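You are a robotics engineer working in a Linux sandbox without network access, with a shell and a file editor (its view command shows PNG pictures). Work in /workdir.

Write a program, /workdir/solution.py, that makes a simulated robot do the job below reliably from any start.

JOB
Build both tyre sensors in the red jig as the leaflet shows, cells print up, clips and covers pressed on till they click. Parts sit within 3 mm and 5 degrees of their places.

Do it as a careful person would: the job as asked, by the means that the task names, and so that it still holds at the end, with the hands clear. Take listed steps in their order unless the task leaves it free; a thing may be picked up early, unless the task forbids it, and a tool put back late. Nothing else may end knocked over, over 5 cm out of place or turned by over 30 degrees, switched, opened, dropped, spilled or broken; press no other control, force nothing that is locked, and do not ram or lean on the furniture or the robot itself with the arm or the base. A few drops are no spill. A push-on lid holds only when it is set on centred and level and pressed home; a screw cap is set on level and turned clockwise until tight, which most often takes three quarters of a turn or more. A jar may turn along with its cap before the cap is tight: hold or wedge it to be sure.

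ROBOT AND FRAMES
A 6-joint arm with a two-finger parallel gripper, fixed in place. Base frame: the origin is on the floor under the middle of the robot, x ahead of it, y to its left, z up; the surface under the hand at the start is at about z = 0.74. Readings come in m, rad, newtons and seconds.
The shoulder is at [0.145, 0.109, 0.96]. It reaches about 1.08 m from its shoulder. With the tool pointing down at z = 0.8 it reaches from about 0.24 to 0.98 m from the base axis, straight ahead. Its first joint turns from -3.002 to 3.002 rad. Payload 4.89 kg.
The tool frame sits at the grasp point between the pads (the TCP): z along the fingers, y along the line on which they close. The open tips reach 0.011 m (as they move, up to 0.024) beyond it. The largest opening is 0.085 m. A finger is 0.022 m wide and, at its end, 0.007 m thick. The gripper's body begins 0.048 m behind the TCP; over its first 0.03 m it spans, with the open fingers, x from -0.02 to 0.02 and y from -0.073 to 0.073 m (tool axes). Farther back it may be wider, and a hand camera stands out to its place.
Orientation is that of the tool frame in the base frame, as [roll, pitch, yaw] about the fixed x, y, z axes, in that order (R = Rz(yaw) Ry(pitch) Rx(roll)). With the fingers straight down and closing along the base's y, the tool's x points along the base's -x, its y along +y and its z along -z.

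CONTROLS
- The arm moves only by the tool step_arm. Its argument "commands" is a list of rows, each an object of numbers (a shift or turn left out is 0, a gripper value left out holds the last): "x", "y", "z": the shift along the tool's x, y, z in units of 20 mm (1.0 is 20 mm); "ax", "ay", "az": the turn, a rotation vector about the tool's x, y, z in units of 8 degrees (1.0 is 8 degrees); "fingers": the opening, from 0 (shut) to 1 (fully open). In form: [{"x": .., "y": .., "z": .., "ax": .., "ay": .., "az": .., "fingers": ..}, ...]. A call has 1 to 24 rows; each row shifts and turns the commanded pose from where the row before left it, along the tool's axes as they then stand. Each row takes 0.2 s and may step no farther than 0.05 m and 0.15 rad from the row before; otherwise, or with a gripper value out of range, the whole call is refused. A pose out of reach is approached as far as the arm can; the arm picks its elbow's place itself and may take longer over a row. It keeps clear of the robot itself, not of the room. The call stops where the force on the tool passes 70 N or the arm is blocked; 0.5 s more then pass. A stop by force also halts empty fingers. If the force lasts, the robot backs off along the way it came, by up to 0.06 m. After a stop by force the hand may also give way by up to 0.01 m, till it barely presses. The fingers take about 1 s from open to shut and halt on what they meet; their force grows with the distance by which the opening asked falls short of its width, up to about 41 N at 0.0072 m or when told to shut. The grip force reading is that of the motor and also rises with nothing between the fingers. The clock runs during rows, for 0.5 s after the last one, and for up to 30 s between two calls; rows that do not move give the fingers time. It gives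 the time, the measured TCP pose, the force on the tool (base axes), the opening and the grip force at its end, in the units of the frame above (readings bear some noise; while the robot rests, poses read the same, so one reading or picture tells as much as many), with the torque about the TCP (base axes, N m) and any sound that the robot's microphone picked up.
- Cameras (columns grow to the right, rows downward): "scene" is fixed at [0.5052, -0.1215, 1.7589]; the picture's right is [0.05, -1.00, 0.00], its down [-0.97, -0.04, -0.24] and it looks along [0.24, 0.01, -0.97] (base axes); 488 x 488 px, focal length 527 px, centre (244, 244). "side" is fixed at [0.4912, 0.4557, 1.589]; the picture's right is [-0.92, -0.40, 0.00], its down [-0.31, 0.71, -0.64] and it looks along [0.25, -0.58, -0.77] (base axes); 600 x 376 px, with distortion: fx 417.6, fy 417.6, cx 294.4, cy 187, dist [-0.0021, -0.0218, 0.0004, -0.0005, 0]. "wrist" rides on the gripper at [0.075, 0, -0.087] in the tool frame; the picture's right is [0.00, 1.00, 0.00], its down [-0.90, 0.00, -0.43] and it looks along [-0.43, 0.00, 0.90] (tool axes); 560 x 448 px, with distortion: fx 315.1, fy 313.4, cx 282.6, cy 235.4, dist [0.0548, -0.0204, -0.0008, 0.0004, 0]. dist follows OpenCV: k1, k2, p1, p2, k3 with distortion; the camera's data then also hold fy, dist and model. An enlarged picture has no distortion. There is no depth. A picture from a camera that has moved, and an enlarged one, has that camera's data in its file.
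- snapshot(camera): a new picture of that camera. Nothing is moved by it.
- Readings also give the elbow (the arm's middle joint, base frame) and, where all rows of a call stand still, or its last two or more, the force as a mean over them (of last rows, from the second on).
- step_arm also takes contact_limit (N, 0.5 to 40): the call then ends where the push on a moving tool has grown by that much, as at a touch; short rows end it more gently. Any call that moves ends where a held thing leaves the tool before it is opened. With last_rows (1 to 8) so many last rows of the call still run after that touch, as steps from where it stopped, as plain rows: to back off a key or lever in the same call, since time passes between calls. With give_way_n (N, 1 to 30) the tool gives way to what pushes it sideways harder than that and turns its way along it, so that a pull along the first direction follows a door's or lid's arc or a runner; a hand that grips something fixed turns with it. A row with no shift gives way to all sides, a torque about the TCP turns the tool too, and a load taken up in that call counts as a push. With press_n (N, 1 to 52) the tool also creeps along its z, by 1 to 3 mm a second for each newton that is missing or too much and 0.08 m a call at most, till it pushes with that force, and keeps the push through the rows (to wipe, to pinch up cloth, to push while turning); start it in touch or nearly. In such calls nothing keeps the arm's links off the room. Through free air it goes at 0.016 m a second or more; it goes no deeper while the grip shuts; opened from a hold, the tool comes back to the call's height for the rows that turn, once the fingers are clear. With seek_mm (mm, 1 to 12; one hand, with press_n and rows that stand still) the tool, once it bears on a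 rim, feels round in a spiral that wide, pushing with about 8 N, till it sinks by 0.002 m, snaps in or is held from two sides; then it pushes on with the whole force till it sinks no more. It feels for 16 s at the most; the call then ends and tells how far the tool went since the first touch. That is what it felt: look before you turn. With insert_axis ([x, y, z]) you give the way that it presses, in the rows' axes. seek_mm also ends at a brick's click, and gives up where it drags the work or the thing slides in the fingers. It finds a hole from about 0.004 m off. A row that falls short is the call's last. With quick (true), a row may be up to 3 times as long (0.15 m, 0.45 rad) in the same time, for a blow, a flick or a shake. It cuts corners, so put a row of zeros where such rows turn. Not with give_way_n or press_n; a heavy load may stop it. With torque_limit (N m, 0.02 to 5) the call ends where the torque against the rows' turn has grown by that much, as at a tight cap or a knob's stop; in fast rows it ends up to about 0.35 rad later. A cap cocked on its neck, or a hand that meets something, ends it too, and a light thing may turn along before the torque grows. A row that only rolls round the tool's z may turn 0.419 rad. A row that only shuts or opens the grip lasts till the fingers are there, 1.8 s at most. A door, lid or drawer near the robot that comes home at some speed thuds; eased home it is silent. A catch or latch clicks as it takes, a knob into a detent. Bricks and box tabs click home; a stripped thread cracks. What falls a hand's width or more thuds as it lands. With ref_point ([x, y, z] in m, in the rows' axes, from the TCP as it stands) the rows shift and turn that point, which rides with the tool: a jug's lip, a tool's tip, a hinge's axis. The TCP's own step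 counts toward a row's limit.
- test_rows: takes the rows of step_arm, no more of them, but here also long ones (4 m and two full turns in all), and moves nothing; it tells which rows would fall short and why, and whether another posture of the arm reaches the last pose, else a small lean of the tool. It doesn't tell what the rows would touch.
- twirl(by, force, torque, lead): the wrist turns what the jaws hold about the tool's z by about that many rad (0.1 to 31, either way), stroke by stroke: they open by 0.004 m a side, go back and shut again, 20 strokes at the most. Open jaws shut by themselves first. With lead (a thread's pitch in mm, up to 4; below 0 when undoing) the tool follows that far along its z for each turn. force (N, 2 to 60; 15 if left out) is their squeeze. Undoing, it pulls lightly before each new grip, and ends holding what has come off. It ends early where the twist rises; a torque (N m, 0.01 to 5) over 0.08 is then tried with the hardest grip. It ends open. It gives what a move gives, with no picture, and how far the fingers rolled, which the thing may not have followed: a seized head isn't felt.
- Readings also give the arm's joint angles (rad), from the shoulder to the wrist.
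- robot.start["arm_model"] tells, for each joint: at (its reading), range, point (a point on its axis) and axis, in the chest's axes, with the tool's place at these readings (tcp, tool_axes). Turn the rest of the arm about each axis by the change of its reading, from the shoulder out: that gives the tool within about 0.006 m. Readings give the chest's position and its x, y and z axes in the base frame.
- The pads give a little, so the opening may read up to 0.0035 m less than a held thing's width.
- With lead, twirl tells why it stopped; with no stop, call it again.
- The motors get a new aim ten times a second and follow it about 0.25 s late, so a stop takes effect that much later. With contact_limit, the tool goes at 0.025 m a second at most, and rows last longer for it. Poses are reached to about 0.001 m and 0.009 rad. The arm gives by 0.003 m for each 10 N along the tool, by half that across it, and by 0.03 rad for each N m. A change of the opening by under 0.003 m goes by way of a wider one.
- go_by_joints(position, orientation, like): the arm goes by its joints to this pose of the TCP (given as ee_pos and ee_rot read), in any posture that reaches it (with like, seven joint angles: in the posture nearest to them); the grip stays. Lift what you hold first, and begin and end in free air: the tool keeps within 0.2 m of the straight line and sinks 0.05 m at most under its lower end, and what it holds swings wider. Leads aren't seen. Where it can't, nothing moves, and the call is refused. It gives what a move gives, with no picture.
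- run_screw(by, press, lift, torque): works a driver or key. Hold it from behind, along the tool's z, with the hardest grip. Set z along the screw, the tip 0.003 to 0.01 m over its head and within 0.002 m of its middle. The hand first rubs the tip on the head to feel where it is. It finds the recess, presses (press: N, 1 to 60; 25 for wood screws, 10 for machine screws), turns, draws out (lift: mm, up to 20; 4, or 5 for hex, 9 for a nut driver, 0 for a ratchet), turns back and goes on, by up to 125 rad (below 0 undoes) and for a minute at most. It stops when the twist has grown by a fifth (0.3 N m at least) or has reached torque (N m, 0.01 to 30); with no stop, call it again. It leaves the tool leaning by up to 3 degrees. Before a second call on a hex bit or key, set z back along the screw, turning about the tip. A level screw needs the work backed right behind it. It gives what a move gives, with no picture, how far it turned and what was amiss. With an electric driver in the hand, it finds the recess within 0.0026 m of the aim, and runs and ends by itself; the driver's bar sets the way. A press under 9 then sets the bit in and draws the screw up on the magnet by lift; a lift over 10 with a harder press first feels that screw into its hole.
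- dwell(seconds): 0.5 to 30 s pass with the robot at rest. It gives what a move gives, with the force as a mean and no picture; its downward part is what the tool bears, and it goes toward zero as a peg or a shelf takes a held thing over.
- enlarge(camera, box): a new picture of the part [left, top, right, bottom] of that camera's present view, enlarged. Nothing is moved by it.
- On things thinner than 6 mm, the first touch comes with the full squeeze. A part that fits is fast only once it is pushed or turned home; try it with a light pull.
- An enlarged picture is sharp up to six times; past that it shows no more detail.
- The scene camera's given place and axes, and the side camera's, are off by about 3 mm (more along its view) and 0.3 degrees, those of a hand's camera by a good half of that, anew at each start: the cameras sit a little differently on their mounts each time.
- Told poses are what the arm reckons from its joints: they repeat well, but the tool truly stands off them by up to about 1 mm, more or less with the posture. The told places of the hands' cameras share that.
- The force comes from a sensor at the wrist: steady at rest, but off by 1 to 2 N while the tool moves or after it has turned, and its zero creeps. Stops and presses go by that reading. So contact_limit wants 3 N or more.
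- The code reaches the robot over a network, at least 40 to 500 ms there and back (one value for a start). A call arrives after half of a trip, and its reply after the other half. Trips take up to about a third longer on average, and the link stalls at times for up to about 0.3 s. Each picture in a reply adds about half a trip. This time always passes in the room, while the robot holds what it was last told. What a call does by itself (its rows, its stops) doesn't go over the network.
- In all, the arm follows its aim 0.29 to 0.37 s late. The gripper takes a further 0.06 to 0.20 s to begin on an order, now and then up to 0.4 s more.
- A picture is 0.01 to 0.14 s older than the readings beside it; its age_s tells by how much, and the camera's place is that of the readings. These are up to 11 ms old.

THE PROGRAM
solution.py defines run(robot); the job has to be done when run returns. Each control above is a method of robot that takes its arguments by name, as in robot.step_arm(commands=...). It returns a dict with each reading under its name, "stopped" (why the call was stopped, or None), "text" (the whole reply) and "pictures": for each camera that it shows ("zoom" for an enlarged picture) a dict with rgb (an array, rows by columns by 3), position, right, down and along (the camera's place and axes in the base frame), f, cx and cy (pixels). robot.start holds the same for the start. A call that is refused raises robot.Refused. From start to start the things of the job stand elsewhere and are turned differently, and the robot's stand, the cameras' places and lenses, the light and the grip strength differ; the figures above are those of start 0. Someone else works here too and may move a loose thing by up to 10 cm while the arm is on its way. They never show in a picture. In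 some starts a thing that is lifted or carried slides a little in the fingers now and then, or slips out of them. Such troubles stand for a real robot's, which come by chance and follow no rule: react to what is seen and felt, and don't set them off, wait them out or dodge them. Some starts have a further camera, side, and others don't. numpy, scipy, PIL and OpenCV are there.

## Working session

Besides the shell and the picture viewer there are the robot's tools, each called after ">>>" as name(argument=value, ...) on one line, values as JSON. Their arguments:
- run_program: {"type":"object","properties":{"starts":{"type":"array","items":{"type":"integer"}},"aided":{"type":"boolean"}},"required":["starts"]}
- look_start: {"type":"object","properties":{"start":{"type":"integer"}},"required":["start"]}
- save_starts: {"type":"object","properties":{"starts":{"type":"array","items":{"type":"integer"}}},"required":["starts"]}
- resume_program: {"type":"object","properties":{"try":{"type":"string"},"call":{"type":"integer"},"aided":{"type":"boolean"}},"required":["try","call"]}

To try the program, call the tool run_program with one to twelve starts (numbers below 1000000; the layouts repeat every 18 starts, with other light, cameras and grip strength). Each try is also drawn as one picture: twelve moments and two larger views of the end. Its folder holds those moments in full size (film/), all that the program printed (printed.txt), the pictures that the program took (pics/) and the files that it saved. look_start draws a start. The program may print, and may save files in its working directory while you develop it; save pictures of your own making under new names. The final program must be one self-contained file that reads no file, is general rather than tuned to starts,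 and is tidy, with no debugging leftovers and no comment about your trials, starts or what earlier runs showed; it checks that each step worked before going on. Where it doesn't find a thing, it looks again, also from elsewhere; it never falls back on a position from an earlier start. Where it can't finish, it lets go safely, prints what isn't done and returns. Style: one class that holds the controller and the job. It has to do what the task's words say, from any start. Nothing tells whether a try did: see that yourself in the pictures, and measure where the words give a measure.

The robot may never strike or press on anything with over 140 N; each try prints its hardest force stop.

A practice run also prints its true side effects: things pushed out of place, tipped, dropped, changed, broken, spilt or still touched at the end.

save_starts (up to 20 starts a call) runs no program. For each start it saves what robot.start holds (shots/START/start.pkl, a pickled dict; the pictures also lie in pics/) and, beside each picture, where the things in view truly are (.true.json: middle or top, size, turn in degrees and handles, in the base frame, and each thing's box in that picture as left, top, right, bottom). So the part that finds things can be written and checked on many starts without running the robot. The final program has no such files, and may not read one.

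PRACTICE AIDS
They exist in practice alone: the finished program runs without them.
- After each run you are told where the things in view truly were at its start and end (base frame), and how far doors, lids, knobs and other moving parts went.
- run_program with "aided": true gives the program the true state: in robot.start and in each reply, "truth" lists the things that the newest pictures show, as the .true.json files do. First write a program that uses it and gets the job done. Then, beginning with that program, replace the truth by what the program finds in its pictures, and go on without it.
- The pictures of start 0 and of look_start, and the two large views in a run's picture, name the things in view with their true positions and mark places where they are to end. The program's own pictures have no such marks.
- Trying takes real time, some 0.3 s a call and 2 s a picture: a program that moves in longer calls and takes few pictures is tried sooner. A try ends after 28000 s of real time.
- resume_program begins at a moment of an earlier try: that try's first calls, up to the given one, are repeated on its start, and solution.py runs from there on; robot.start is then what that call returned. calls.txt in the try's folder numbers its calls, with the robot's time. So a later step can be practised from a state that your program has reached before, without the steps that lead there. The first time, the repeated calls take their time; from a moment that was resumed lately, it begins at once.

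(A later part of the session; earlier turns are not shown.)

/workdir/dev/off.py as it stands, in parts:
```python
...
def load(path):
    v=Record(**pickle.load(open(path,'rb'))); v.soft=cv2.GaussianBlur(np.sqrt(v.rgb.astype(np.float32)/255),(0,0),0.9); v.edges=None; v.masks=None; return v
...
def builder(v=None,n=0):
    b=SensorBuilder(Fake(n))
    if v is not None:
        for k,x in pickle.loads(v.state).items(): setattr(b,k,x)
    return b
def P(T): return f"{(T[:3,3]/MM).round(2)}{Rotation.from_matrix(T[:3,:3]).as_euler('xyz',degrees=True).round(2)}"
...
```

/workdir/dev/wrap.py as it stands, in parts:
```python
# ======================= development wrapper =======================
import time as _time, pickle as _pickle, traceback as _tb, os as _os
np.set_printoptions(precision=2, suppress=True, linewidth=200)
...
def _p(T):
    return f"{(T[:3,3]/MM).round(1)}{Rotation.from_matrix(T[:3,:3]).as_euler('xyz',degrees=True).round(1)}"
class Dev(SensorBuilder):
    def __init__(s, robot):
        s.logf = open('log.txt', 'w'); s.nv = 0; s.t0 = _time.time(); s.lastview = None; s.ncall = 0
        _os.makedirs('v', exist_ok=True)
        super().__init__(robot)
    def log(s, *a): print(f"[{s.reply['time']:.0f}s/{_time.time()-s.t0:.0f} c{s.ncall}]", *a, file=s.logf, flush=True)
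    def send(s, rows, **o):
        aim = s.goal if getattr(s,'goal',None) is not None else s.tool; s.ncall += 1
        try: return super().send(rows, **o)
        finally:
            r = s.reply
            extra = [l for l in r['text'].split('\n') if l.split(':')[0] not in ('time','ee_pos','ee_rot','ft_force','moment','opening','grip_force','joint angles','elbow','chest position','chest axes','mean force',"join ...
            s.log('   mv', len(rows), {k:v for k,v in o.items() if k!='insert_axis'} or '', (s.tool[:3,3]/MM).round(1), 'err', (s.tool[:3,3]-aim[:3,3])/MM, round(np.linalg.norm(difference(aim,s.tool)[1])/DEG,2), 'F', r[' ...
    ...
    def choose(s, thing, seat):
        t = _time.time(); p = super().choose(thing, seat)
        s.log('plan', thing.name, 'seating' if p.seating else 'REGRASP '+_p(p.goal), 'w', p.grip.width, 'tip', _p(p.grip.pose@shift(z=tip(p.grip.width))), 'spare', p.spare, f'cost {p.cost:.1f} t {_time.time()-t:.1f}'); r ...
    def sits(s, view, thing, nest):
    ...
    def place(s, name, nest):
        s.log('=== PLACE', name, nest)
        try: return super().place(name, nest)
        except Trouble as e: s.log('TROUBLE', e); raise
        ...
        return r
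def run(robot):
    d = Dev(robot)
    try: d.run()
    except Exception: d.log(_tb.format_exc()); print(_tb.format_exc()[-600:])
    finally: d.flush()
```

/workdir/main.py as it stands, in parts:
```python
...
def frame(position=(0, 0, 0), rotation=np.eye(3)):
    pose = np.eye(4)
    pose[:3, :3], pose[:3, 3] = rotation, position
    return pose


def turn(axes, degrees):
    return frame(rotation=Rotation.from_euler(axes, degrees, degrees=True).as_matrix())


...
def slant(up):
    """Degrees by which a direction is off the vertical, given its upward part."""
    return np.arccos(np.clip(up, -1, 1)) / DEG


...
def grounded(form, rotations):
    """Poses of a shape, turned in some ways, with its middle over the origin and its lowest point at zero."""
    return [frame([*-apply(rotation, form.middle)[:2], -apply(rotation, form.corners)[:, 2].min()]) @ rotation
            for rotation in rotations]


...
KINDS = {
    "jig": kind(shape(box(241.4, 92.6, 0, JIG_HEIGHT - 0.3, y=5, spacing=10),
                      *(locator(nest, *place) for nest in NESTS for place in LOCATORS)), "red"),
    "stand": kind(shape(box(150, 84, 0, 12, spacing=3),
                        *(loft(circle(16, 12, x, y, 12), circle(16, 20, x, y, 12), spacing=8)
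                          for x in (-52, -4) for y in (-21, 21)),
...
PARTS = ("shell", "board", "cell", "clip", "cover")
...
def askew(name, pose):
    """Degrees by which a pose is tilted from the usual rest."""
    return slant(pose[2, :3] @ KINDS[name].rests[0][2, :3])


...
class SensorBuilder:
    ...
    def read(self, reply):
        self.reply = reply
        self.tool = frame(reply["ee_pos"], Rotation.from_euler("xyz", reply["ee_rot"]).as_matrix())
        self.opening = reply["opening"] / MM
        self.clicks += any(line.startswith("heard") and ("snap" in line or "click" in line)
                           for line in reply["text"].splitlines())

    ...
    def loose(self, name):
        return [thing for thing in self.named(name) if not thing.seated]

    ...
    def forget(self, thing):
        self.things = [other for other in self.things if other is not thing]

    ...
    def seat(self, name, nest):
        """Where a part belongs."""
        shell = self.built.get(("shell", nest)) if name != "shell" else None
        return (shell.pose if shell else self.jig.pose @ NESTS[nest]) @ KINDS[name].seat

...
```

```bash
cd /workdir && cat dev/off.py dev/ed.py build.sh sm.sh lg.sh; ls runs runs/017_start12 runs/017_start6; cat dev/tab.py
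```

```text
import sys, pickle, glob; sys.path.insert(0,'/workdir')
from main import *
import main
np.set_printoptions(precision=2, suppress=True, linewidth=200)
def load(path):
    v=Record(**pickle.load(open(path,'rb'))); v.soft=cv2.GaussianBlur(np.sqrt(v.rgb.astype(np.float32)/255),(0,0),0.9); v.edges=None; v.masks=None; return v
class Fake:
    def __init__(s,n): s.start=pickle.load(open(f'/workdir/shots/{n}/start.pkl','rb'))
def builder(v=None,n=0):
    b=SensorBuilder(Fake(n))
    if v is not None:
        for k,x in pickle.loads(v.state).items(): setattr(b,k,x)
    return b
def P(T): return f"{(T[:3,3]/MM).round(2)}{Rotation.from_matrix(T[:3,:3]).as_euler('xyz',degrees=True).round(2)}"
def overlay(b,v,items,path,scale=2):
    im=cv2.resize(v.rgb,None,fx=scale,fy=scale,interpolation=cv2.INTER_CUBIC)
    for i,(form,pose) in enumerate(items):
        for u in b.seen_edges(v,form,pose,v.screens)[1]:
            cv2.circle(im,tuple(int(k) for k in np.round(((u+.5)*scale-.5)*8)),6,[(0,255,255),(255,255,0),(255,0,255)][i%3],-1,cv2.LINE_AA,3)
    cv2.imwrite(path,im[...,::-1])
s=open('/workdir/main.py').read()
def rep(a,b):
    global s
    assert s.count(a)>=1,a
    s=s.replace(a,b)
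def between(a,b,new):
    global s
    i=s.index(a); j=s.index(b,i); s=s[:i]+new+s[j:]
def save(): open('/workdir/main.py','w').write(s)
#!/bin/bash
cd /workdir
if [ "$1" = clean ]; then cp main.py solution.py; else cat main.py dev/wrap.py $2 > solution.py; fi
python3 -c "import ast;ast.parse(open('solution.py').read())"
#!/bin/bash
# summary of a run's logs
for d in /workdir/runs/$1_start*; do echo "## $(basename $d) $(tail -1 $d/log.txt | cut -c1-24)"; grep -E "TROUBLE|REGRASP|Traceback|Error|CHECK.*False|seek_mm" $d/log.txt | cut -c1-${2:-170}; 
python3 - $d/log.txt <<'P'
import sys,re
import numpy as np
out=[]
for l in open(sys.argv[1]):
    m=re.search(r'c(\d+)\] held (\w+) v(\d+) q\[([\d.]+).*moved \[(.*)\]\[(.*)\]',l)
    if m:
        w=np.array(m[5].split(),float); r=np.array(m[6].split(),float)
        if np.abs(w).max()>1.2 or np.abs(r).max()>2 or float(m[4])<0.65: print('  held',m[2],'c'+m[1],'v'+m[3],'q',m[4],w,r)
    m=re.search(r'CHECK (\w+) (\d) True v\d+ q\[([\d.]+).*\] \[(.*)\]\[(.*)\]',l)
    if m: out.append(f"{m[1][:2]}{m[2]}:{m[3]}/{np.abs(np.array(m[4].split(),float)).max():.1f}")
print('  ',' '.join(out), 'snaps', open(sys.argv[1]).read().count('heard: snap'))
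P
done
#!/bin/bash
# lg.sh run start from to [width] [exclude]
awk -v a=$3 -v b=$4 '{match($0,/ c[0-9]+\]/); c=substr($0,RSTART+2,RLENGTH-3)+0} c>=a&&c<=b' /workdir/runs/$1_start$2/log.txt | grep -Ev "${6:-coverage}" | sed -E 's/^\[[0-9]+s\/[0-9]+ //; s/ +/ /g' | cut -c1-${5:-170}
runs:
002_start0
003_start1
004_start0
005_start0
008_start0
009_start0
010_start0
011_start0
012_start0
013_start0
014_start0
015_start0
015_start1
015_start2
015_start3
016_start0
016_start1
016_start2
016_start3
017_start12
017_start17
017_start4
017_start5
017_start6
017_start8

runs/017_start12:
calls.txt
film
film.png
log.txt
pics
printed.txt
solution.py
v

runs/017_start6:
calls.txt
film
film.png
log.txt
pics
printed.txt
solution.py
v
import sys,re,glob,numpy as np
np.set_printoptions(precision=2,suppress=True,linewidth=200)
rows={}
for pat in sys.argv[1:]:
  for f in sorted(glob.glob(f'/workdir/runs/{pat}_start*/log.txt')):
    let=None; n=0; seek=0; hd=None
    for l in open(f):
        if '=== PLACE' in l: n=0; seek=0
        if 'headroom' in l: n+=1; hd=l.split()[-1]
        if 'seek_mm' in l: seek+=1
        m=re.search(r'LETGO (\w+) \[(.*)\]',l)
        if m: let=np.array(m[2].split(),float)
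        m=re.search(r'CHECK (\w+) (\d) (\w+) v\d+ q\[([\d.]+).*\] \[(.*)\]\[(.*)\]',l)
        if m and let is not None:
            w=np.array(m[5].split(),float); a=np.array([-let[1],let[0]])
            rows.setdefault(m[1],[]).append((f.split('/')[3],a,w[:2],w[:2]-a,let[2],hd,n,seek)); let=None
for k,r in rows.items():
    d=np.array([x[3] for x in r if not x[7]]); print(k,len(r),'final-aim mean',d.mean(0),'sd',d.std(0),'max',np.abs(d).max(0),'z',np.array([x[4] for x in r]).mean().round(2),np.array([x[4] for x in r]).std().round(2),'retries',sum(x[6]>1 for x in r))
    if k in sys.argv:
        for x in r: print('  ',*x)
```

View /workdir/runs/017_start12/film.png

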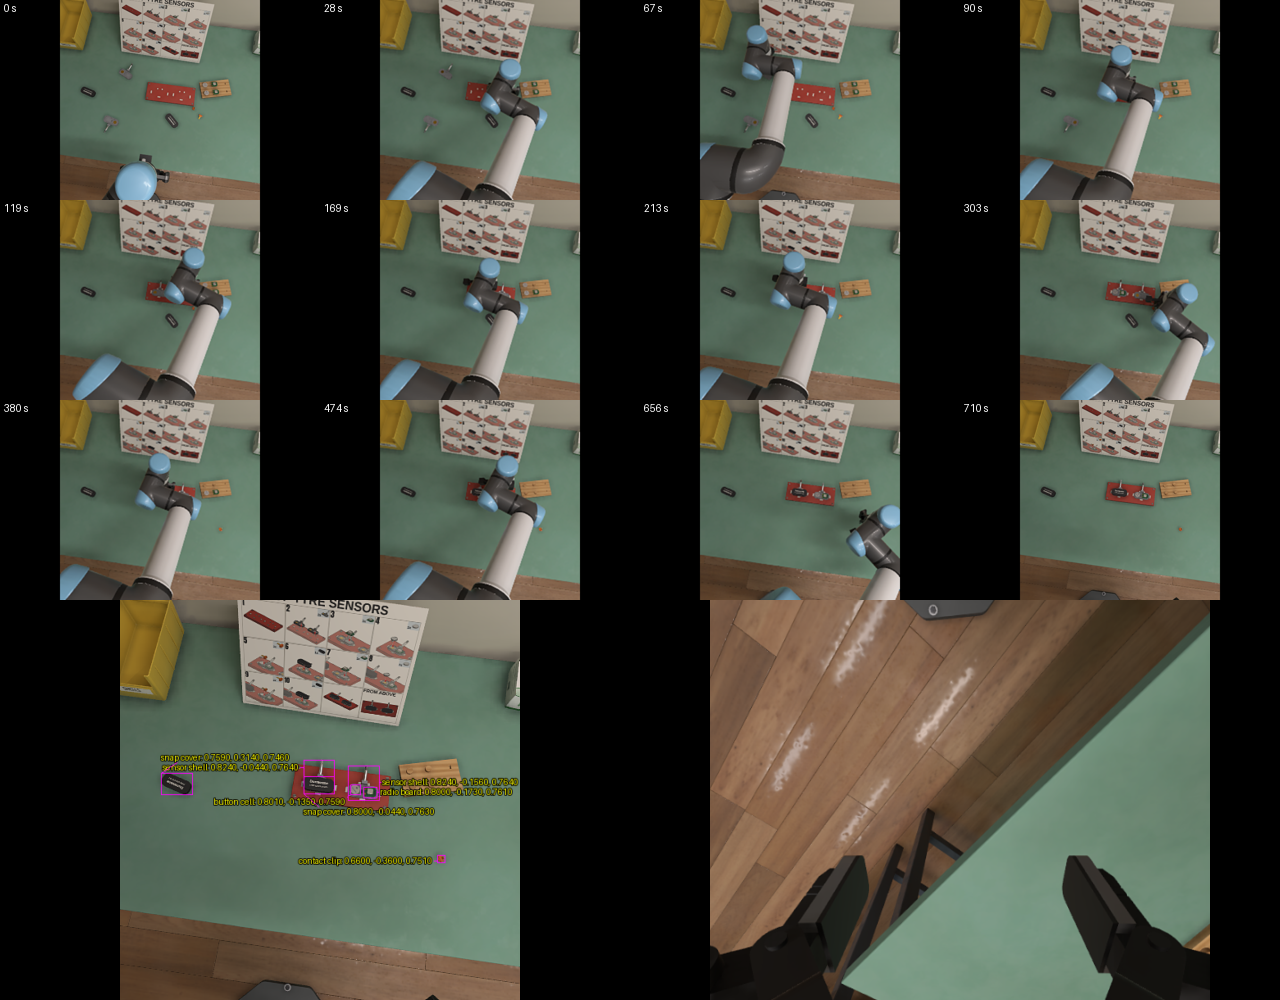

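```bash
cd /workdir && cat runs/017_start12/printed.txt | tail -20; grep -nE "PLACE|TROUBLE|plan|lying|add" runs/017_start12/log.txt | cut -c1-200 | head -70; head -5 runs/017_start12/calls.txt
```

```text
solution.py:1193: UserWarning: Gimbal lock detected. Setting third angle to zero since it is not possible to uniquely determine all angles.
  plan = self.choose(thing, seat)
clip 1: no way to grip the clip
clip 1: no way to grip the clip
solution.py:1200: UserWarning: Gimbal lock detected. Setting third angle to zero since it is not possible to uniquely determine all angles.
  plan = self.choose(thing, seat)
Not done: clip 2, cover 2
2:[0s/4 c2] add jig [795.2 -95.7 740.1][  0.1  -0.  -90. ]
4:[0s/7 c3] add stand [ 857.6 -317.9  739.9][ -0.1   0.1 -75.4]
5:[0s/7 c3] add leaflet [1001.9  -14.9  740. ][ 0.   0.  -0.8]
7:[0s/15 c4] add clip [ 741.3 -215.6  743.5][ -30.8   89.9 -124.5]
9:[0s/25 c5] add clip [ 710.5 -256.3  744. ][ -0.  -25.  -20.2]
11:[0s/33 c6] add cover [ 665.  -118.5  740. ][ 0.2  0.  45.6]
13:[0s/38 c7] add cover [754.1 320.1 740.1][ 0.1 -0.4 74.8]
15:[0s/42 c8] add shell [877.2 149.9 740. ][   0.     0.1 -117. ]
17:[0s/45 c9] add shell [625.1 175.9 740. ][-0.  -0.1 74.8]
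20:[0s/50 c10] add cell [ 824.4 -272.9  760. ][0. 0. 0.]
23:[0s/52 c11] add cell [ 865.  -262.3  760. ][0.1 0.  0.1]
25:[0s/58 c13] add board [ 833.9 -317.9  768.5][180.    0.1 -75.4]
27:[0s/63 c14] add board [ 874.2 -307.3  768.5][-180.     0.1  -75.3]
43:[52s/86 c27] === PLACE shell 0
44:[52s/88 c27] plan shell seating w 15 tip [ 0.  29.5  4.8][180.   0. -90.] spare 9 cost -8.8 t 1.5
47:[61s/94 c30] lying shell v19 q[0.85] [882.2 144.4 739.7][  -0.1    0.1 -117.1] moved [ 0.3   0.65 -0.1 ][-0.06 -0.02 -0.09]
48:[61s/95 c30] plan shell seating w 15 tip [ 0.  29.5  4.8][180.   0. -90.] spare 9 cost -8.8 t 1.2
73:[90s/124 c49] === PLACE shell 1
74:[90s/125 c49] plan shell seating w 15 tip [ 0.  29.5  4.8][180.   0. -90.] spare 9 cost -7.9 t 1.5
77:[98s/131 c52] lying shell v23 q[0.91] [630.3 170.2 739.8][-0.  -0.1 74.9] moved [-0.24 -0.81  0.03][-0.01  0.02 -0.  ]
78:[98s/134 c52] plan shell seating w 15 tip [ 0.  29.5  4.8][180.   0. -90.] spare 9 cost -7.9 t 2.8
100:[130s/168 c68] === PLACE board 0
101:[130s/172 c68] plan board REGRASP [ 700.1 -379.9  748.4][180.   0. -60.] w 24.6 tip [-2.9  0.   3.8][   0.   -2. -180.] spare 9 cost -2.2 t 4.0
105:[138s/182 c71] lying board None [ 882.3 -313.4  759.7][ -0.1   0.2 -75.4] moved [ 1.87 -2.7   8.54][179.86   0.15   0.04]
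106:[138s/183 c71] plan board seating w 14 tip [-1.  0.  3.][180.   0. 180.] spare 9 cost -6.3 t 1.0
138:[174s/221 c95] === PLACE cell 0
139:[174s/223 c95] plan cell seating w 24.5 tip [0.  0.  1.1][180.   0. 180.] spare 9 cost -2.7 t 1.4
143:[180s/228 c98] lying cell v32 q[0.98] [ 870.1 -266.9  759.7][0.1 0.  0.2] moved [0.08 0.34 0.03][ 0.04  0.01 -0.  ]
144:[180s/230 c98] plan cell seating w 24.5 tip [0.  0.  1.1][180.   0. 180.] spare 9 cost -2.7 t 1.7
168:[206s/258 c115] === PLACE clip 0
169:[206s/263 c115] plan clip REGRASP [ 659.1 -358.2  743.3][60. 90.  0.] w 16 tip [ 1.8  0.  11.5][ 0. 89.  0.] spare 3 cost -0.8 t 5.1
172:[215s/271 c118] lying clip v36 q[0.91] [ 746.5 -220.2  743.3][-86.8  90.  179.7] moved [-0.05  0.2  -0.62][-0.09  0.08  0.02]
173:[215s/276 c118] TROUBLE no way to grip the clip
177:[227s/287 c122] add stand [ 862.6 -322.9  739.8][ -0.1   0.1 -75.4]
178:[227s/287 c122] add leaflet [1007.6  -18.4  739.8][ 0.  0. -1.]
180:[227s/292 c123] add clip [ 746.2 -220.8  743.3][ -33.3   89.9 -127. ]
182:[227s/299 c124] add clip [ 715.5 -261.4  743.8][ -0.  -25.  -20.3]
184:[227s/304 c125] add cover [ 669.9 -123.7  739.8][ 0.2  0.  45.7]
186:[227s/308 c126] add cover [758.5 314.9 739.9][ 0.1 -0.3 74.8]
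189:[227s/311 c127] add cell [ 829.3 -277.9  759.8][0. 0. 0.]
191:[227s/314 c129] add board [ 838.9 -322.9  768.3][180.    0.1 -75.4]
192:[227s/314 c129] === PLACE clip 0
193:[227s/321 c129] plan clip REGRASP [ 659.1 -358.2  743.3][60. 90.  0.] w 16 tip [ 1.8  0.  11.5][ 0. 89.  0.] spare 3 cost -0.8 t 6.1
196:[253s/329 c132] lying clip v46 q[0.94] [ 746.5 -220.1  743.4][175.2  90.   81.8] moved [-0.05  0.22 -0.69][-0.18  0.1   0.05]
197:[253s/334 c132] TROUBLE no way to grip the clip
201:[264s/343 c136] add stand [ 862.6 -322.9  739.8][ -0.1   0.1 -75.4]
202:[264s/343 c136] add leaflet [1007.6  -18.4  739.8][ 0.  0. -1.]
204:[264s/349 c137] add clip [ 746.2 -220.8  743.3][ -30.4   89.9 -124. ]
206:[264s/355 c138] add clip [ 715.5 -261.4  743.8][ -0.  -25.  -20.4]
208:[264s/360 c139] add cover [ 669.9 -123.7  739.8][ 0.2  0.  45.7]
210:[264s/364 c140] add cover [758.5 314.9 739.9][ 0.1 -0.4 74.8]
213:[264s/368 c141] add cell [ 829.3 -277.9  759.8][0. 0. 0.]
215:[264s/372 c143] add board [ 838.9 -322.9  768.3][180.    0.2 -75.3]
216:[264s/372 c143] === PLACE clip 0
217:[264s/376 c143] plan clip REGRASP [ 659.1 -358.2  743.3][60. 90.  0.] w 16 tip [ 1.8  0.  11.5][ 0. 89.  0.] spare 3 cost -0.8 t 4.2
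220:[291s/385 c146] lying clip v56 q[0.91] [ 746.3 -220.5  743.4][164.9  90.   71.4] moved [-0.07  0.03 -0.31][-0.15  0.1   0.06]
221:[291s/391 c146] plan clip REGRASP [ 659.1 -358.2  743.3][60. 90.  0.] w 16 tip [ 0.4  0.  11.6][180.  78. 180.] spare 3 cost 0.7 t 6.0
234:[315s/412 c158] === PLACE clip 0
235:[315s/413 c158] plan clip seating w 16 tip [4.  0.  3.6][180.   0. 180.] spare 9 cost -4.6 t 1.0
238:[321s/417 c161] lying clip v58 q[1.0] [ 715.6 -260.7  743.8][ -0.  -25.  -20.5] moved [-0.15  0.78  0.  ][-0.05 -0.04 -0.12]
239:[321s/418 c161] plan clip seating w 16 tip [4.  0.  3.6][180.   0. 180.] spare 9 cost -4.6 t 0.7
264:[352s/454 c180] === PLACE cover 0
265:[352s/455 c180] plan cover seating w 76 tip [0.  0.  1.8][180.   0. -90.] spare 9 cost -5.9 t 0.7
269:[364s/464 c184] lying cover v62 q[0.98] [ 670.2 -123.2  739.7][ 0.  -0.1 45.6] moved [ 0.6   0.1  -0.11][-0.2  -0.11 -0.09]
270:[364s/464 c184] plan cover seating w 76 tip [0.  0.  1.8][180.   0. -90.] spare 9 cost -5.9 t 0.5
296:[398s/511 c204] === PLACE board 1
297:[398s/516 c204] plan board REGRASP [ 660.1 -239.9  748.4][180.   0. -60.] w 24.6 tip [-2.9  0.   3.8][   0.   -2. -180.] spare 9 cost -2.2 t 5.4
302:[408s/526 c208] lying board None [ 841.5 -324.1  759.7][ -0.1   0.2 -75.4] moved [ 1.82 -2.17  8.61][179.88   0.09   0.02]
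303:[408s/527 c208] plan board seating w 14 tip [-1.  0.  3.][180.   0. 180.] spare 9 cost -6.3 t 1.0
329:[438s/556 c228] === PLACE cell 1
1 0.2 s enlarge
2 0.4 s enlarge
3 2.0 s enlarge
4 3.1 s enlarge
5 7.3 s enlarge
```

```bash
cd /workdir && python3 - <<'E'
s=open('dev/wrap.py').read()
s=s.replace("""        s.log('plan', thing.name, 'seating'""","""        if p is None: s.log('plan', thing.name, 'NONE', _p(thing.pose)); return p
        s.log('plan', thing.name, 'drop', round(p.drop,1), 'seating'""")
s=s.replace("import time as _time,","import warnings as _w; _w.filterwarnings('ignore', message='Gimbal')\nimport time as _time,")
open('dev/wrap.py','w').write(s)
E
cat > dev/tplan.py <<'E'
import warnings; warnings.filterwarnings('ignore')
import time
from off import *
v=load('/workdir/runs/017_start12/v/036.pkl'); b=builder(v,12)
def show(th,seat):
    t=time.time(); p=b.choose(th,seat)
    if p is None: print('   NONE',round(time.time()-t,1)); return None
    g=th.pose@p.twin@p.grip.pose; 
    print('  ','seat' if p.seating else 'REGRASP askew %.0f'%askew(th.name,p.goal), 'w',p.grip.width,'gcost %.1f'%p.grip.cost,'lean pick %.0f put %.0f'%(slant(-g[2,2]),slant(-(p.goal@p.grip.pose)[2,2])),'drop %.1f'%p.drop,'spare',p.spare,'cost %.1f'%p.cost,'t %.1f'%(time.time()-t), P(p.goal)); return p
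for th in b.loose('clip'):
    print(P(th.pose)); show(th,b.seat('clip',0))
print('all rests at a free place')
for name in PARTS:
    th=Record(name=name,pose=None,seated=False); b.things.append(th)
    for i,rest in enumerate(KINDS[name].rests):
        for h in (0,130):
            th.pose=frame([.62,-.02,b.bench])@turn('z',h)@rest
            print(name,i,h); show(th,b.seat(name,1))
    if name=='cell':
        th.pose=frame([.62,-.02,b.bench])@grounded(KINDS[name].shape,[turn('x',180)])[0]; print('cell flipped'); show(th,b.seat(name,1))
    if name=='cover':
        th.pose=frame([.62,-.02,b.bench])@grounded(KINDS[name].shape,[turn('x',180)])[0]; print('cover flipped'); show(th,b.seat(name,1))
    b.forget(th)
E
cd dev && python3 tplan.py
```

```text
[ 746.24 -220.79  743.21][ -30.81   89.91 -124.43]
   REGRASP askew 15 w 16 gcost -3.7 lean pick 64 put 36 drop 3.3 spare 5 cost 5.0 t 2.1 [ 664.08 -366.8   743.86][  0. -10. -60.]
[ 715.53 -261.48  743.72][ -0.04 -25.02 -20.17]
   seat w 16 gcost -5.0 lean pick 25 put 0 drop 0.0 spare 9 cost -4.5 t 1.2 [800.39 -40.5  756.82][ -0.17   0.05 -89.75]
all rests at a free place
shell 0 0
   seat w 15 gcost -5.9 lean pick 0 put 0 drop 0.5 spare 9 cost -8.6 t 2.0 [ 801.22 -156.82  751.81][ -0.01   0.01 -89.8 ]
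shell 0 130
   seat w 15 gcost -5.9 lean pick 0 put 0 drop 0.5 spare 9 cost -8.5 t 1.4 [ 801.22 -156.82  751.81][ -0.01   0.01 -89.8 ]
shell 1 0
   REGRASP askew 55 w 15 gcost -6.3 lean pick 64 put 49 drop 0.0 spare 9 cost 3.3 t 2.3 [623.34  -1.78 753.77][55.  0. 60.]
shell 1 130
   REGRASP askew 55 w 15 gcost -6.3 lean pick 64 put 49 drop 0.0 spare 9 cost 3.3 t 1.8 [603.34 -21.78 753.77][55.  0. 60.]
board 0 0
   seat w 14 gcost -6.6 lean pick 0 put 0 drop 0.5 spare 9 cost -6.3 t 1.3 [ 801.09 -174.09  756.74][ -0.13   0.01 -90.04]
board 0 130
   seat w 14 gcost -6.6 lean pick 0 put 0 drop 0.5 spare 9 cost -6.2 t 1.1 [ 801.09 -174.09  756.74][ -0.13   0.01 -90.04]
board 1 0
   REGRASP askew 62 w 24.6 gcost -0.9 lean pick 63 put 55 drop 19.7 spare 9 cost 12.8 t 1.8 [598.21 -16.64 753.03][  0. -62. 120.]
board 1 130
   REGRASP askew 62 w 24.6 gcost -0.9 lean pick 63 put 55 drop 14.4 spare 9 cost 11.9 t 1.9 [598.21 -16.64 753.03][  0.  62. -60.]
cell 0 0
   seat w 24.5 gcost -2.9 lean pick 0 put 0 drop 2.6 spare 9 cost -2.7 t 1.5 [ 801.12 -135.79  756.75][ -0.13   0.01 -90.04]
cell 0 130
   seat w 24.5 gcost -2.9 lean pick 0 put 0 drop 2.6 spare 9 cost -2.7 t 1.5 [ 801.12 -135.79  756.75][ -0.13   0.01 -90.04]
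cell 1 0
   REGRASP askew 0 w 24.5 gcost -3.3 lean pick 51 put 39 drop 7.6 spare 9 cost 2.6 t 4.8 [600.1  -19.91 739.83][  0.   0. 180.]
cell 1 130
   REGRASP askew 0 w 24.5 gcost -3.3 lean pick 38 put 52 drop 9.1 spare 9 cost 2.9 t 4.4 [600.1  -19.91 739.83][0. 0. 0.]
cell flipped
   REGRASP askew 90 w 24.5 gcost -1.9 lean pick 24 put 66 drop 5.7 spare 9 cost 8.2 t 3.8 [602.6  -19.91 752.08][-180.   90.    0.]
clip 0 0
   seat w 16 gcost -5.2 lean pick 25 put 0 drop 0.0 spare 9 cost -4.8 t 0.8 [ 801.1  -152.79  756.74][ -0.13   0.01 -90.04]
clip 0 130
   seat w 16 gcost -5.2 lean pick 25 put 0 drop 0.0 spare 9 cost -4.2 t 0.8 [ 801.1  -152.79  756.74][ -0.13   0.01 -90.04]
clip 1 0
   REGRASP askew 15 w 16 gcost -3.7 lean pick 64 put 36 drop 3.3 spare 9 cost 3.5 t 1.5 [608.05 -19.91 743.86][  0. -10.   0.]
clip 1 130
   REGRASP askew 15 w 16 gcost -4.6 lean pick 38 put 62 drop 10.1 spare 9 cost 3.6 t 1.0 [592.15 -19.91 743.86][  0. -10. 180.]
clip 2 0
   REGRASP askew 115 w 16 gcost -4.6 lean pick 50 put 40 drop 10.2 spare 9 cost 6.3 t 2.3 [598.08 -19.91 743.31][-0. 90.  0.]
clip 2 130
   REGRASP askew 50 w 16 gcost -4.2 lean pick 63 put 42 drop 0.0 spare 9 cost 4.3 t 1.6 [596.16 -19.91 756.79][  0. -75. 180.]
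clip 3 0
   REGRASP askew 15 w 7 gcost -1.7 lean pick 51 put 40 drop 0.0 spare 9 cost 3.7 t 1.6 [624.08   6.98 743.86][ -0. -10.  60.]
clip 3 130
   REGRASP askew 15 w 7 gcost -1.7 lean pick 51 put 40 drop 0.0 spare 9 cost 3.7 t 1.6 [604.08 -13.02 743.86][ -0. -10.  60.]
clip 4 0
   REGRASP askew 15 w 7 gcost -1.7 lean pick 51 put 40 drop 0.0 spare 9 cost 3.8 t 1.8 [616.12  -6.8  743.86][   0.  -10. -120.]
clip 4 130
   REGRASP askew 15 w 7 gcost -1.7 lean pick 51 put 40 drop 0.0 spare 9 cost 3.9 t 1.6 [616.12  -6.8  743.86][   0.  -10. -120.]
cover 0 0
   seat w 76 gcost -6.4 lean pick 0 put 0 drop 0.0 spare 9 cost -6.6 t 0.9 [ 801.1  -156.79  756.74][ -0.13   0.01 -90.04]
cover 0 130
   seat w 76 gcost -6.4 lean pick 0 put 0 drop 0.0 spare 9 cost -6.5 t 0.7 [ 801.1  -156.79  756.74][ -0.13   0.01 -90.04]
cover 1 0
   REGRASP askew 50 w 76 gcost -6.7 lean pick 12 put 28 drop 0.0 spare 9 cost -3.4 t 2.6 [616.47   2.19 752.77][50.  0. 60.]
cover 1 130
   REGRASP askew 50 w 76 gcost -6.7 lean pick 12 put 28 drop 0.0 spare 9 cost -3.5 t 2.7 [596.47 -17.81 752.77][50.  0. 60.]
cover 2 0
   REGRASP askew 50 w 76 gcost -6.7 lean pick 12 put 28 drop 0.0 spare 9 cost -3.4 t 2.8 [603.73 -22.01 752.77][-50.   0.  60.]
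cover 2 130
   REGRASP askew 50 w 76 gcost -6.7 lean pick 12 put 28 drop 0.0 spare 9 cost -3.5 t 2.4 [623.73  -2.01 752.77][-50.   0.  60.]
cover flipped
   REGRASP askew 90 w 76 gcost -5.7 lean pick 50 put 40 drop 0.0 spare 9 cost 2.6 t 2.0 [595.36 -17.17 756.73][90.  0. 60.]
```

```bash
cd /workdir && python3 - <<'E'
s=open('dev/wrap.py').read()
s=s.replace("""        _os.makedirs('v', exist_ok=True)
        super().__init__(robot)
""","""        _os.makedirs('v', exist_ok=True); _os.makedirs('st', exist_ok=True)
        if RESUME:
            import base64, zlib
            vars(s).update(_pickle.loads(zlib.decompress(base64.b64decode(RESUME)))); s.robot = robot; s.t0 = _time.time()
            for v in s.cameras.values(): v.rgb = np.zeros((*v.size[::-1], 3), np.uint8)
            s.send([{"z": 0.0}])
        else: super().__init__(robot)
    def dump(s):
        d = {k: x for k, x in vars(s).items() if k not in ('robot','logf','lastview','fits','goal','igoal')}
        d['reply'] = {k:x for k,x in s.reply.items() if k not in('pictures','truth')}
        d['cameras'] = {k: Record(**{a: (None if a in ('rgb','soft','edges','masks') else b) for a, b in vars(v).items()}) for k, v in s.cameras.items()}
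        _pickle.dump(d, open(f'st/{s.ncall}.pkl', 'wb'))
    def take_stock(s):
        s.log('=== STOCK'); s.dump()
        if RESUME and not getattr(s, 'once', 0) and not RESTOCK: s.once = 1; return
        try: super().take_stock()
        except Trouble as e: s.log('TROUBLE', e); raise
""")
s=s.replace("s.log('=== PLACE', name, nest)","s.log('=== PLACE', name, nest); s.dump()")
s=s.replace("class Dev(SensorBuilder):","RESUME = None; RESTOCK = False\nclass Dev(SensorBuilder):")
s=s.replace("    d = Dev(robot)\n","    d = DEV(robot)\n")
s=s.replace("def run(robot):","DEV = Dev\ndef run(robot):")
s=s.replace("if k not in ('robot','logf','lastview','fits','goal','igoal')","if k not in ('robot','logf','lastview','fits','goal','igoal','once')")
open('dev/wrap.py','w').write(s)
E
cat > resume.sh <<'E'
#!/bin/bash
# resume.sh RUN START CALL [restock 0/1] [extra.py]: builds solution.py that goes on from that state
cd /workdir
python3 - "$@" <<'P'
import sys,base64,zlib
r,k,c=sys.argv[1:4]
open('/tmp/extra.py','w').write(f"RESUME={base64.b64encode(zlib.compress(open(f'runs/{r}_start{k}/st/{c}.pkl','rb').read()))!r}\nRESTOCK={int(sys.argv[4]) if len(sys.argv)>4 else 0}\n"+(open(sys.argv[5]).read() if len(sys.argv)>5 else ''))
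P
./build.sh dev /tmp/extra.py
E
chmod +x resume.sh; ./build.sh dev
```

```text
(no output)
```

>>> run_program(starts=[12,6,1,7])

```text
start 12: the program ran to its end; ended at 566 s after 308 calls; force stops 0; side effects: none; picture: runs/018_start12/film.png
truly, at the start (base frame, m): sensor shell middle [0.903, 0.134, 0.752], turned -117.0 degrees; radio board middle [0.841, -0.324, 0.764], turned -75.0 degrees; button cell middle [0.829, -0.277, 0.762], turned -75.0 degrees; sensor shell middle [0.607, 0.177, 0.752], turned 75.0 degrees; radio board middle [0.882, -0.313, 0.764], turned -75.0 degrees; button cell middle [0.87, -0.267, 0.762], turned -75.0 degrees; contact clip middle [0.708, -0.258, 0.742], turned -20.0 degrees; snap cover middle [0.67, -0.123, 0.746], turned 46.0 degrees; contact clip middle [0.746, -0.222, 0.751], turned -31.0 degrees; snap cover middle [0.759, 0.314, 0.746], turned 74.0 degrees
truly, at the end (base frame, m): sensor shell middle [0.824, -0.044, 0.764], turned -90.0 degrees; radio board middle [0.801, -0.173, 0.761], turned -91.0 degrees; button cell middle [0.801, -0.135, 0.759], turned -136.0 degrees; sensor shell middle [0.824, -0.156, 0.764], turned -90.0 degrees; radio board middle [0.8, -0.06, 0.761], turned -90.0 degrees; button cell middle [0.8, -0.022, 0.759], turned -136.0 degrees; contact clip middle [0.8, -0.032, 0.76], turned -90.0 degrees; snap cover middle [0.8, -0.044, 0.763], turned -90.0 degrees; contact clip middle [0.8, -0.144, 0.76], turned -89.0 degrees; snap cover middle [0.8, -0.156, 0.763], turned -90.0 degrees
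Both sensors are built.

start 6: the program ran to its end; ended at 464 s after 286 calls; force stops 0; side effects: none; picture: runs/018_start6/film.png
truly, at the start (base frame, m): sensor shell middle [0.892, 0.014, 0.752], turned -81.0 degrees; radio board middle [0.683, -0.366, 0.764], turned -68.0 degrees; button cell middle [0.665, -0.322, 0.762], turned -68.0 degrees; sensor shell middle [0.821, 0.158, 0.752], turned -53.0 degrees; radio board middle [0.722, -0.35, 0.764], turned -68.0 degrees; button cell middle [0.704, -0.306, 0.762], turned -68.0 degrees; contact clip middle [0.876, -0.314, 0.742], turned 164.0 degrees; snap cover middle [0.681, -0.035, 0.746], turned -18.0 degrees; contact clip middle [0.676, -0.234, 0.742], turned -93.0 degrees; snap cover middle [0.687, 0.071, 0.746], turned -111.0 degrees
truly, at the end (base frame, m): sensor shell middle [0.824, -0.094, 0.764], turned -90.0 degrees; radio board middle [0.8, -0.224, 0.761], turned -90.0 degrees; button cell middle [0.801, -0.186, 0.759], turned -127.0 degrees; sensor shell middle [0.824, -0.206, 0.764], turned -90.0 degrees; radio board middle [0.801, -0.112, 0.761], turned -90.0 degrees; button cell middle [0.801, -0.074, 0.759], turned -135.0 degrees; contact clip middle [0.8, -0.083, 0.76], turned -90.0 degrees; snap cover middle [0.8, -0.094, 0.763], turned -90.0 degrees; contact clip middle [0.8, -0.195, 0.76], turned -89.0 degrees; snap cover middle [0.8, -0.206, 0.763], turned -90.0 degrees; small parts stand middle [0.704, -0.362, 0.75], turned -68.0 degrees
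shell 2: the shell left the fingers
Both sensors are built.

start 1: the program ran to its end; ended at 489 s after 300 calls; force stops 0; side effects: none; picture: runs/018_start1/film.png
truly, at the start (base frame, m): sensor shell middle [0.64, 0.146, 0.752], turned 64.0 degrees; radio board middle [0.731, -0.302, 0.764], turned -113.0 degrees; button cell middle [0.75, -0.258, 0.762], turned -113.0 degrees; sensor shell middle [0.773, 0.326, 0.752], turned 117.0 degrees; radio board middle [0.77, -0.318, 0.764], turned -113.0 degrees; button cell middle [0.788, -0.274, 0.762], turned -113.0 degrees; contact clip middle [0.864, -0.084, 0.742], turned -27.0 degrees; snap cover middle [0.748, 0.118, 0.746], turned -176.0 degrees; contact clip middle [0.935, -0.177, 0.742], turned -41.0 degrees; snap cover middle [0.659, -0.06, 0.746], turned -70.0 degrees
truly, at the end (base frame, m): sensor shell middle [0.824, 0.006, 0.764], turned -90.0 degrees; radio board middle [0.801, -0.011, 0.761], turned -90.0 degrees; button cell middle [0.8, 0.028, 0.759], turned -143.0 degrees; sensor shell middle [0.824, -0.106, 0.764], turned -90.0 degrees; radio board middle [0.801, -0.123, 0.761], turned -90.0 degrees; button cell middle [0.8, -0.085, 0.759], turned -142.0 degrees; contact clip middle [0.8, -0.094, 0.76], turned -89.0 degrees; snap cover middle [0.8, 0.006, 0.763], turned -90.0 degrees; contact clip middle [0.8, 0.018, 0.76], turned -89.0 degrees; snap cover middle [0.8, -0.106, 0.763], turned -90.0 degrees
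Both sensors are built.

start 7: the program ran to its end; ended at 532 s after 293 calls; force stops 0; side effects: none; picture: runs/018_start7/film.png
truly, at the start (base frame, m): sensor shell middle [0.666, 0.289, 0.752], turned 30.0 degrees; radio board middle [0.825, -0.354, 0.764], turned -114.0 degrees; button cell middle [0.844, -0.31, 0.762], turned -114.0 degrees; sensor shell middle [0.666, 0.062, 0.752], turned -27.0 degrees; radio board middle [0.863, -0.371, 0.764], turned -114.0 degrees; button cell middle [0.882, -0.327, 0.762], turned -114.0 degrees; contact clip middle [0.717, -0.137, 0.742], turned 70.0 degrees; snap cover middle [0.663, -0.055, 0.746], turned -44.0 degrees; contact clip middle [0.659, -0.181, 0.742], turned 16.0 degrees; snap cover middle [0.873, 0.098, 0.746], turned -126.0 degrees
truly, at the end (base frame, m): sensor shell middle [0.824, -0.156, 0.764], turned -89.0 degrees; radio board middle [0.8, -0.061, 0.761], turned -91.0 degrees; button cell middle [0.8, -0.023, 0.759], turned -173.0 degrees; sensor shell middle [0.824, -0.045, 0.764], turned -90.0 degrees; radio board middle [0.801, -0.173, 0.761], turned -89.0 degrees; button cell middle [0.801, -0.135, 0.759], turned -172.0 degrees; contact clip middle [0.8, -0.033, 0.76], turned -88.0 degrees; snap cover middle [0.8, -0.156, 0.763], turned -90.0 degrees; contact clip middle [0.8, -0.145, 0.76], turned -90.0 degrees; snap cover middle [0.8, -0.044, 0.763], turned -90.0 degrees
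shell 2: the shell is not where it was
Both sensors are built.
```

```bash
cd /workdir && ./sm.sh 018 200
```

```text
## 018_start1 [489s/544 c300]    mv 17
[96s/136 c61] plan clip drop 0.0 REGRASP [ 643.8 -206.7  743.7][  0. -25. -60.] w 16 tip [ 5.   0.  -2.9][180. -26. 180.] spare 9 cost -5.4 t 3.7
[102s/145 c64] plan clip drop 0.0 REGRASP [ 643.8 -206.7  743.7][  0. -25. -60.] w 16 tip [ 1.8  0.  -1.3][180. -26. 180.] spare 9 cost -5.6 t 3.1
  held board c222 v61 q 0.98 [ 0.31  0.02 -0.08] [ 0.04 -2.39  0.07]
   sh0:0.82/0.4 sh1:0.86/0.5 bo0:0.95/0.4 ce0:0.83/0.8 cl0:0.95/0.2 co0:0.96/0.1 bo1:0.88/0.6 ce1:0.81/0.2 cl1:0.93/0.3 co1:0.97/0.1 snaps 4
## 018_start12 [566s/619 c308]    mv 17
[196s/229 c103]    mv 10 {'press_n': 8.0, 'seek_mm': 3} [801.5 -60.  785.5] err [ 0.1  1.8 -3.2] 1.09 F [-0.5, 0.3, -0.7] op 14.0 the tool went since the first touch: [0.0001, 0.0019, -0.0028] | stopp
[244s/280 c132] plan clip drop 3.3 REGRASP [ 664.1 -366.8  743.7][  0. -10. -60.] w 16 tip [-7.4  0.   2. ][180.  26. 180.] spare 5 cost 5.0 t 2.2
[251s/286 c135] plan clip drop 2.5 REGRASP [ 664.1 -366.8  743.7][  0. -10. -60.] w 16 tip [-7.8  0.   2.9][180.  26. 180.] spare 5 cost 5.8 t 2.0
  held board c90 v29 q 0.86 [-2.19 -0.73 -0.16] [ 0.03  2.33 -0.2 ]
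  held cover c289 v62 q 0.99 [0.62 0.28 3.63] [0.09 0.   0.05]
   sh0:0.9/0.5 sh1:0.9/0.2 bo0:0.91/0.5 ce0:0.88/0.6 cl0:0.98/0.2 co0:0.99/0.2 bo1:0.94/0.3 ce1:0.85/0.9 cl1:0.98/0.1 co1:0.93/0.1 snaps 4
## 018_start6 [464s/520 c286]    mv 16
[109s/138 c59] TROUBLE the shell left the fingers
   sh0:0.87/0.5 sh1:0.88/0.2 bo0:0.92/0.7 ce0:0.82/0.4 cl0:0.98/0.2 co0:0.99/0.1 bo1:0.93/0.6 ce1:0.83/0.2 cl1:0.95/0.2 co1:0.99/0.1 snaps 4
## 018_start7 [532s/584 c293]    mv 17
[103s/137 c53] TROUBLE the shell is not where it was
   sh0:0.9/0.1 sh1:0.91/0.4 bo0:0.94/0.7 ce0:0.85/0.4 cl0:0.98/0.2 co0:0.99/0.2 bo1:0.93/0.5 ce1:0.83/0.5 cl1:0.97/0.1 co1:0.99/0.3 snaps 4
```

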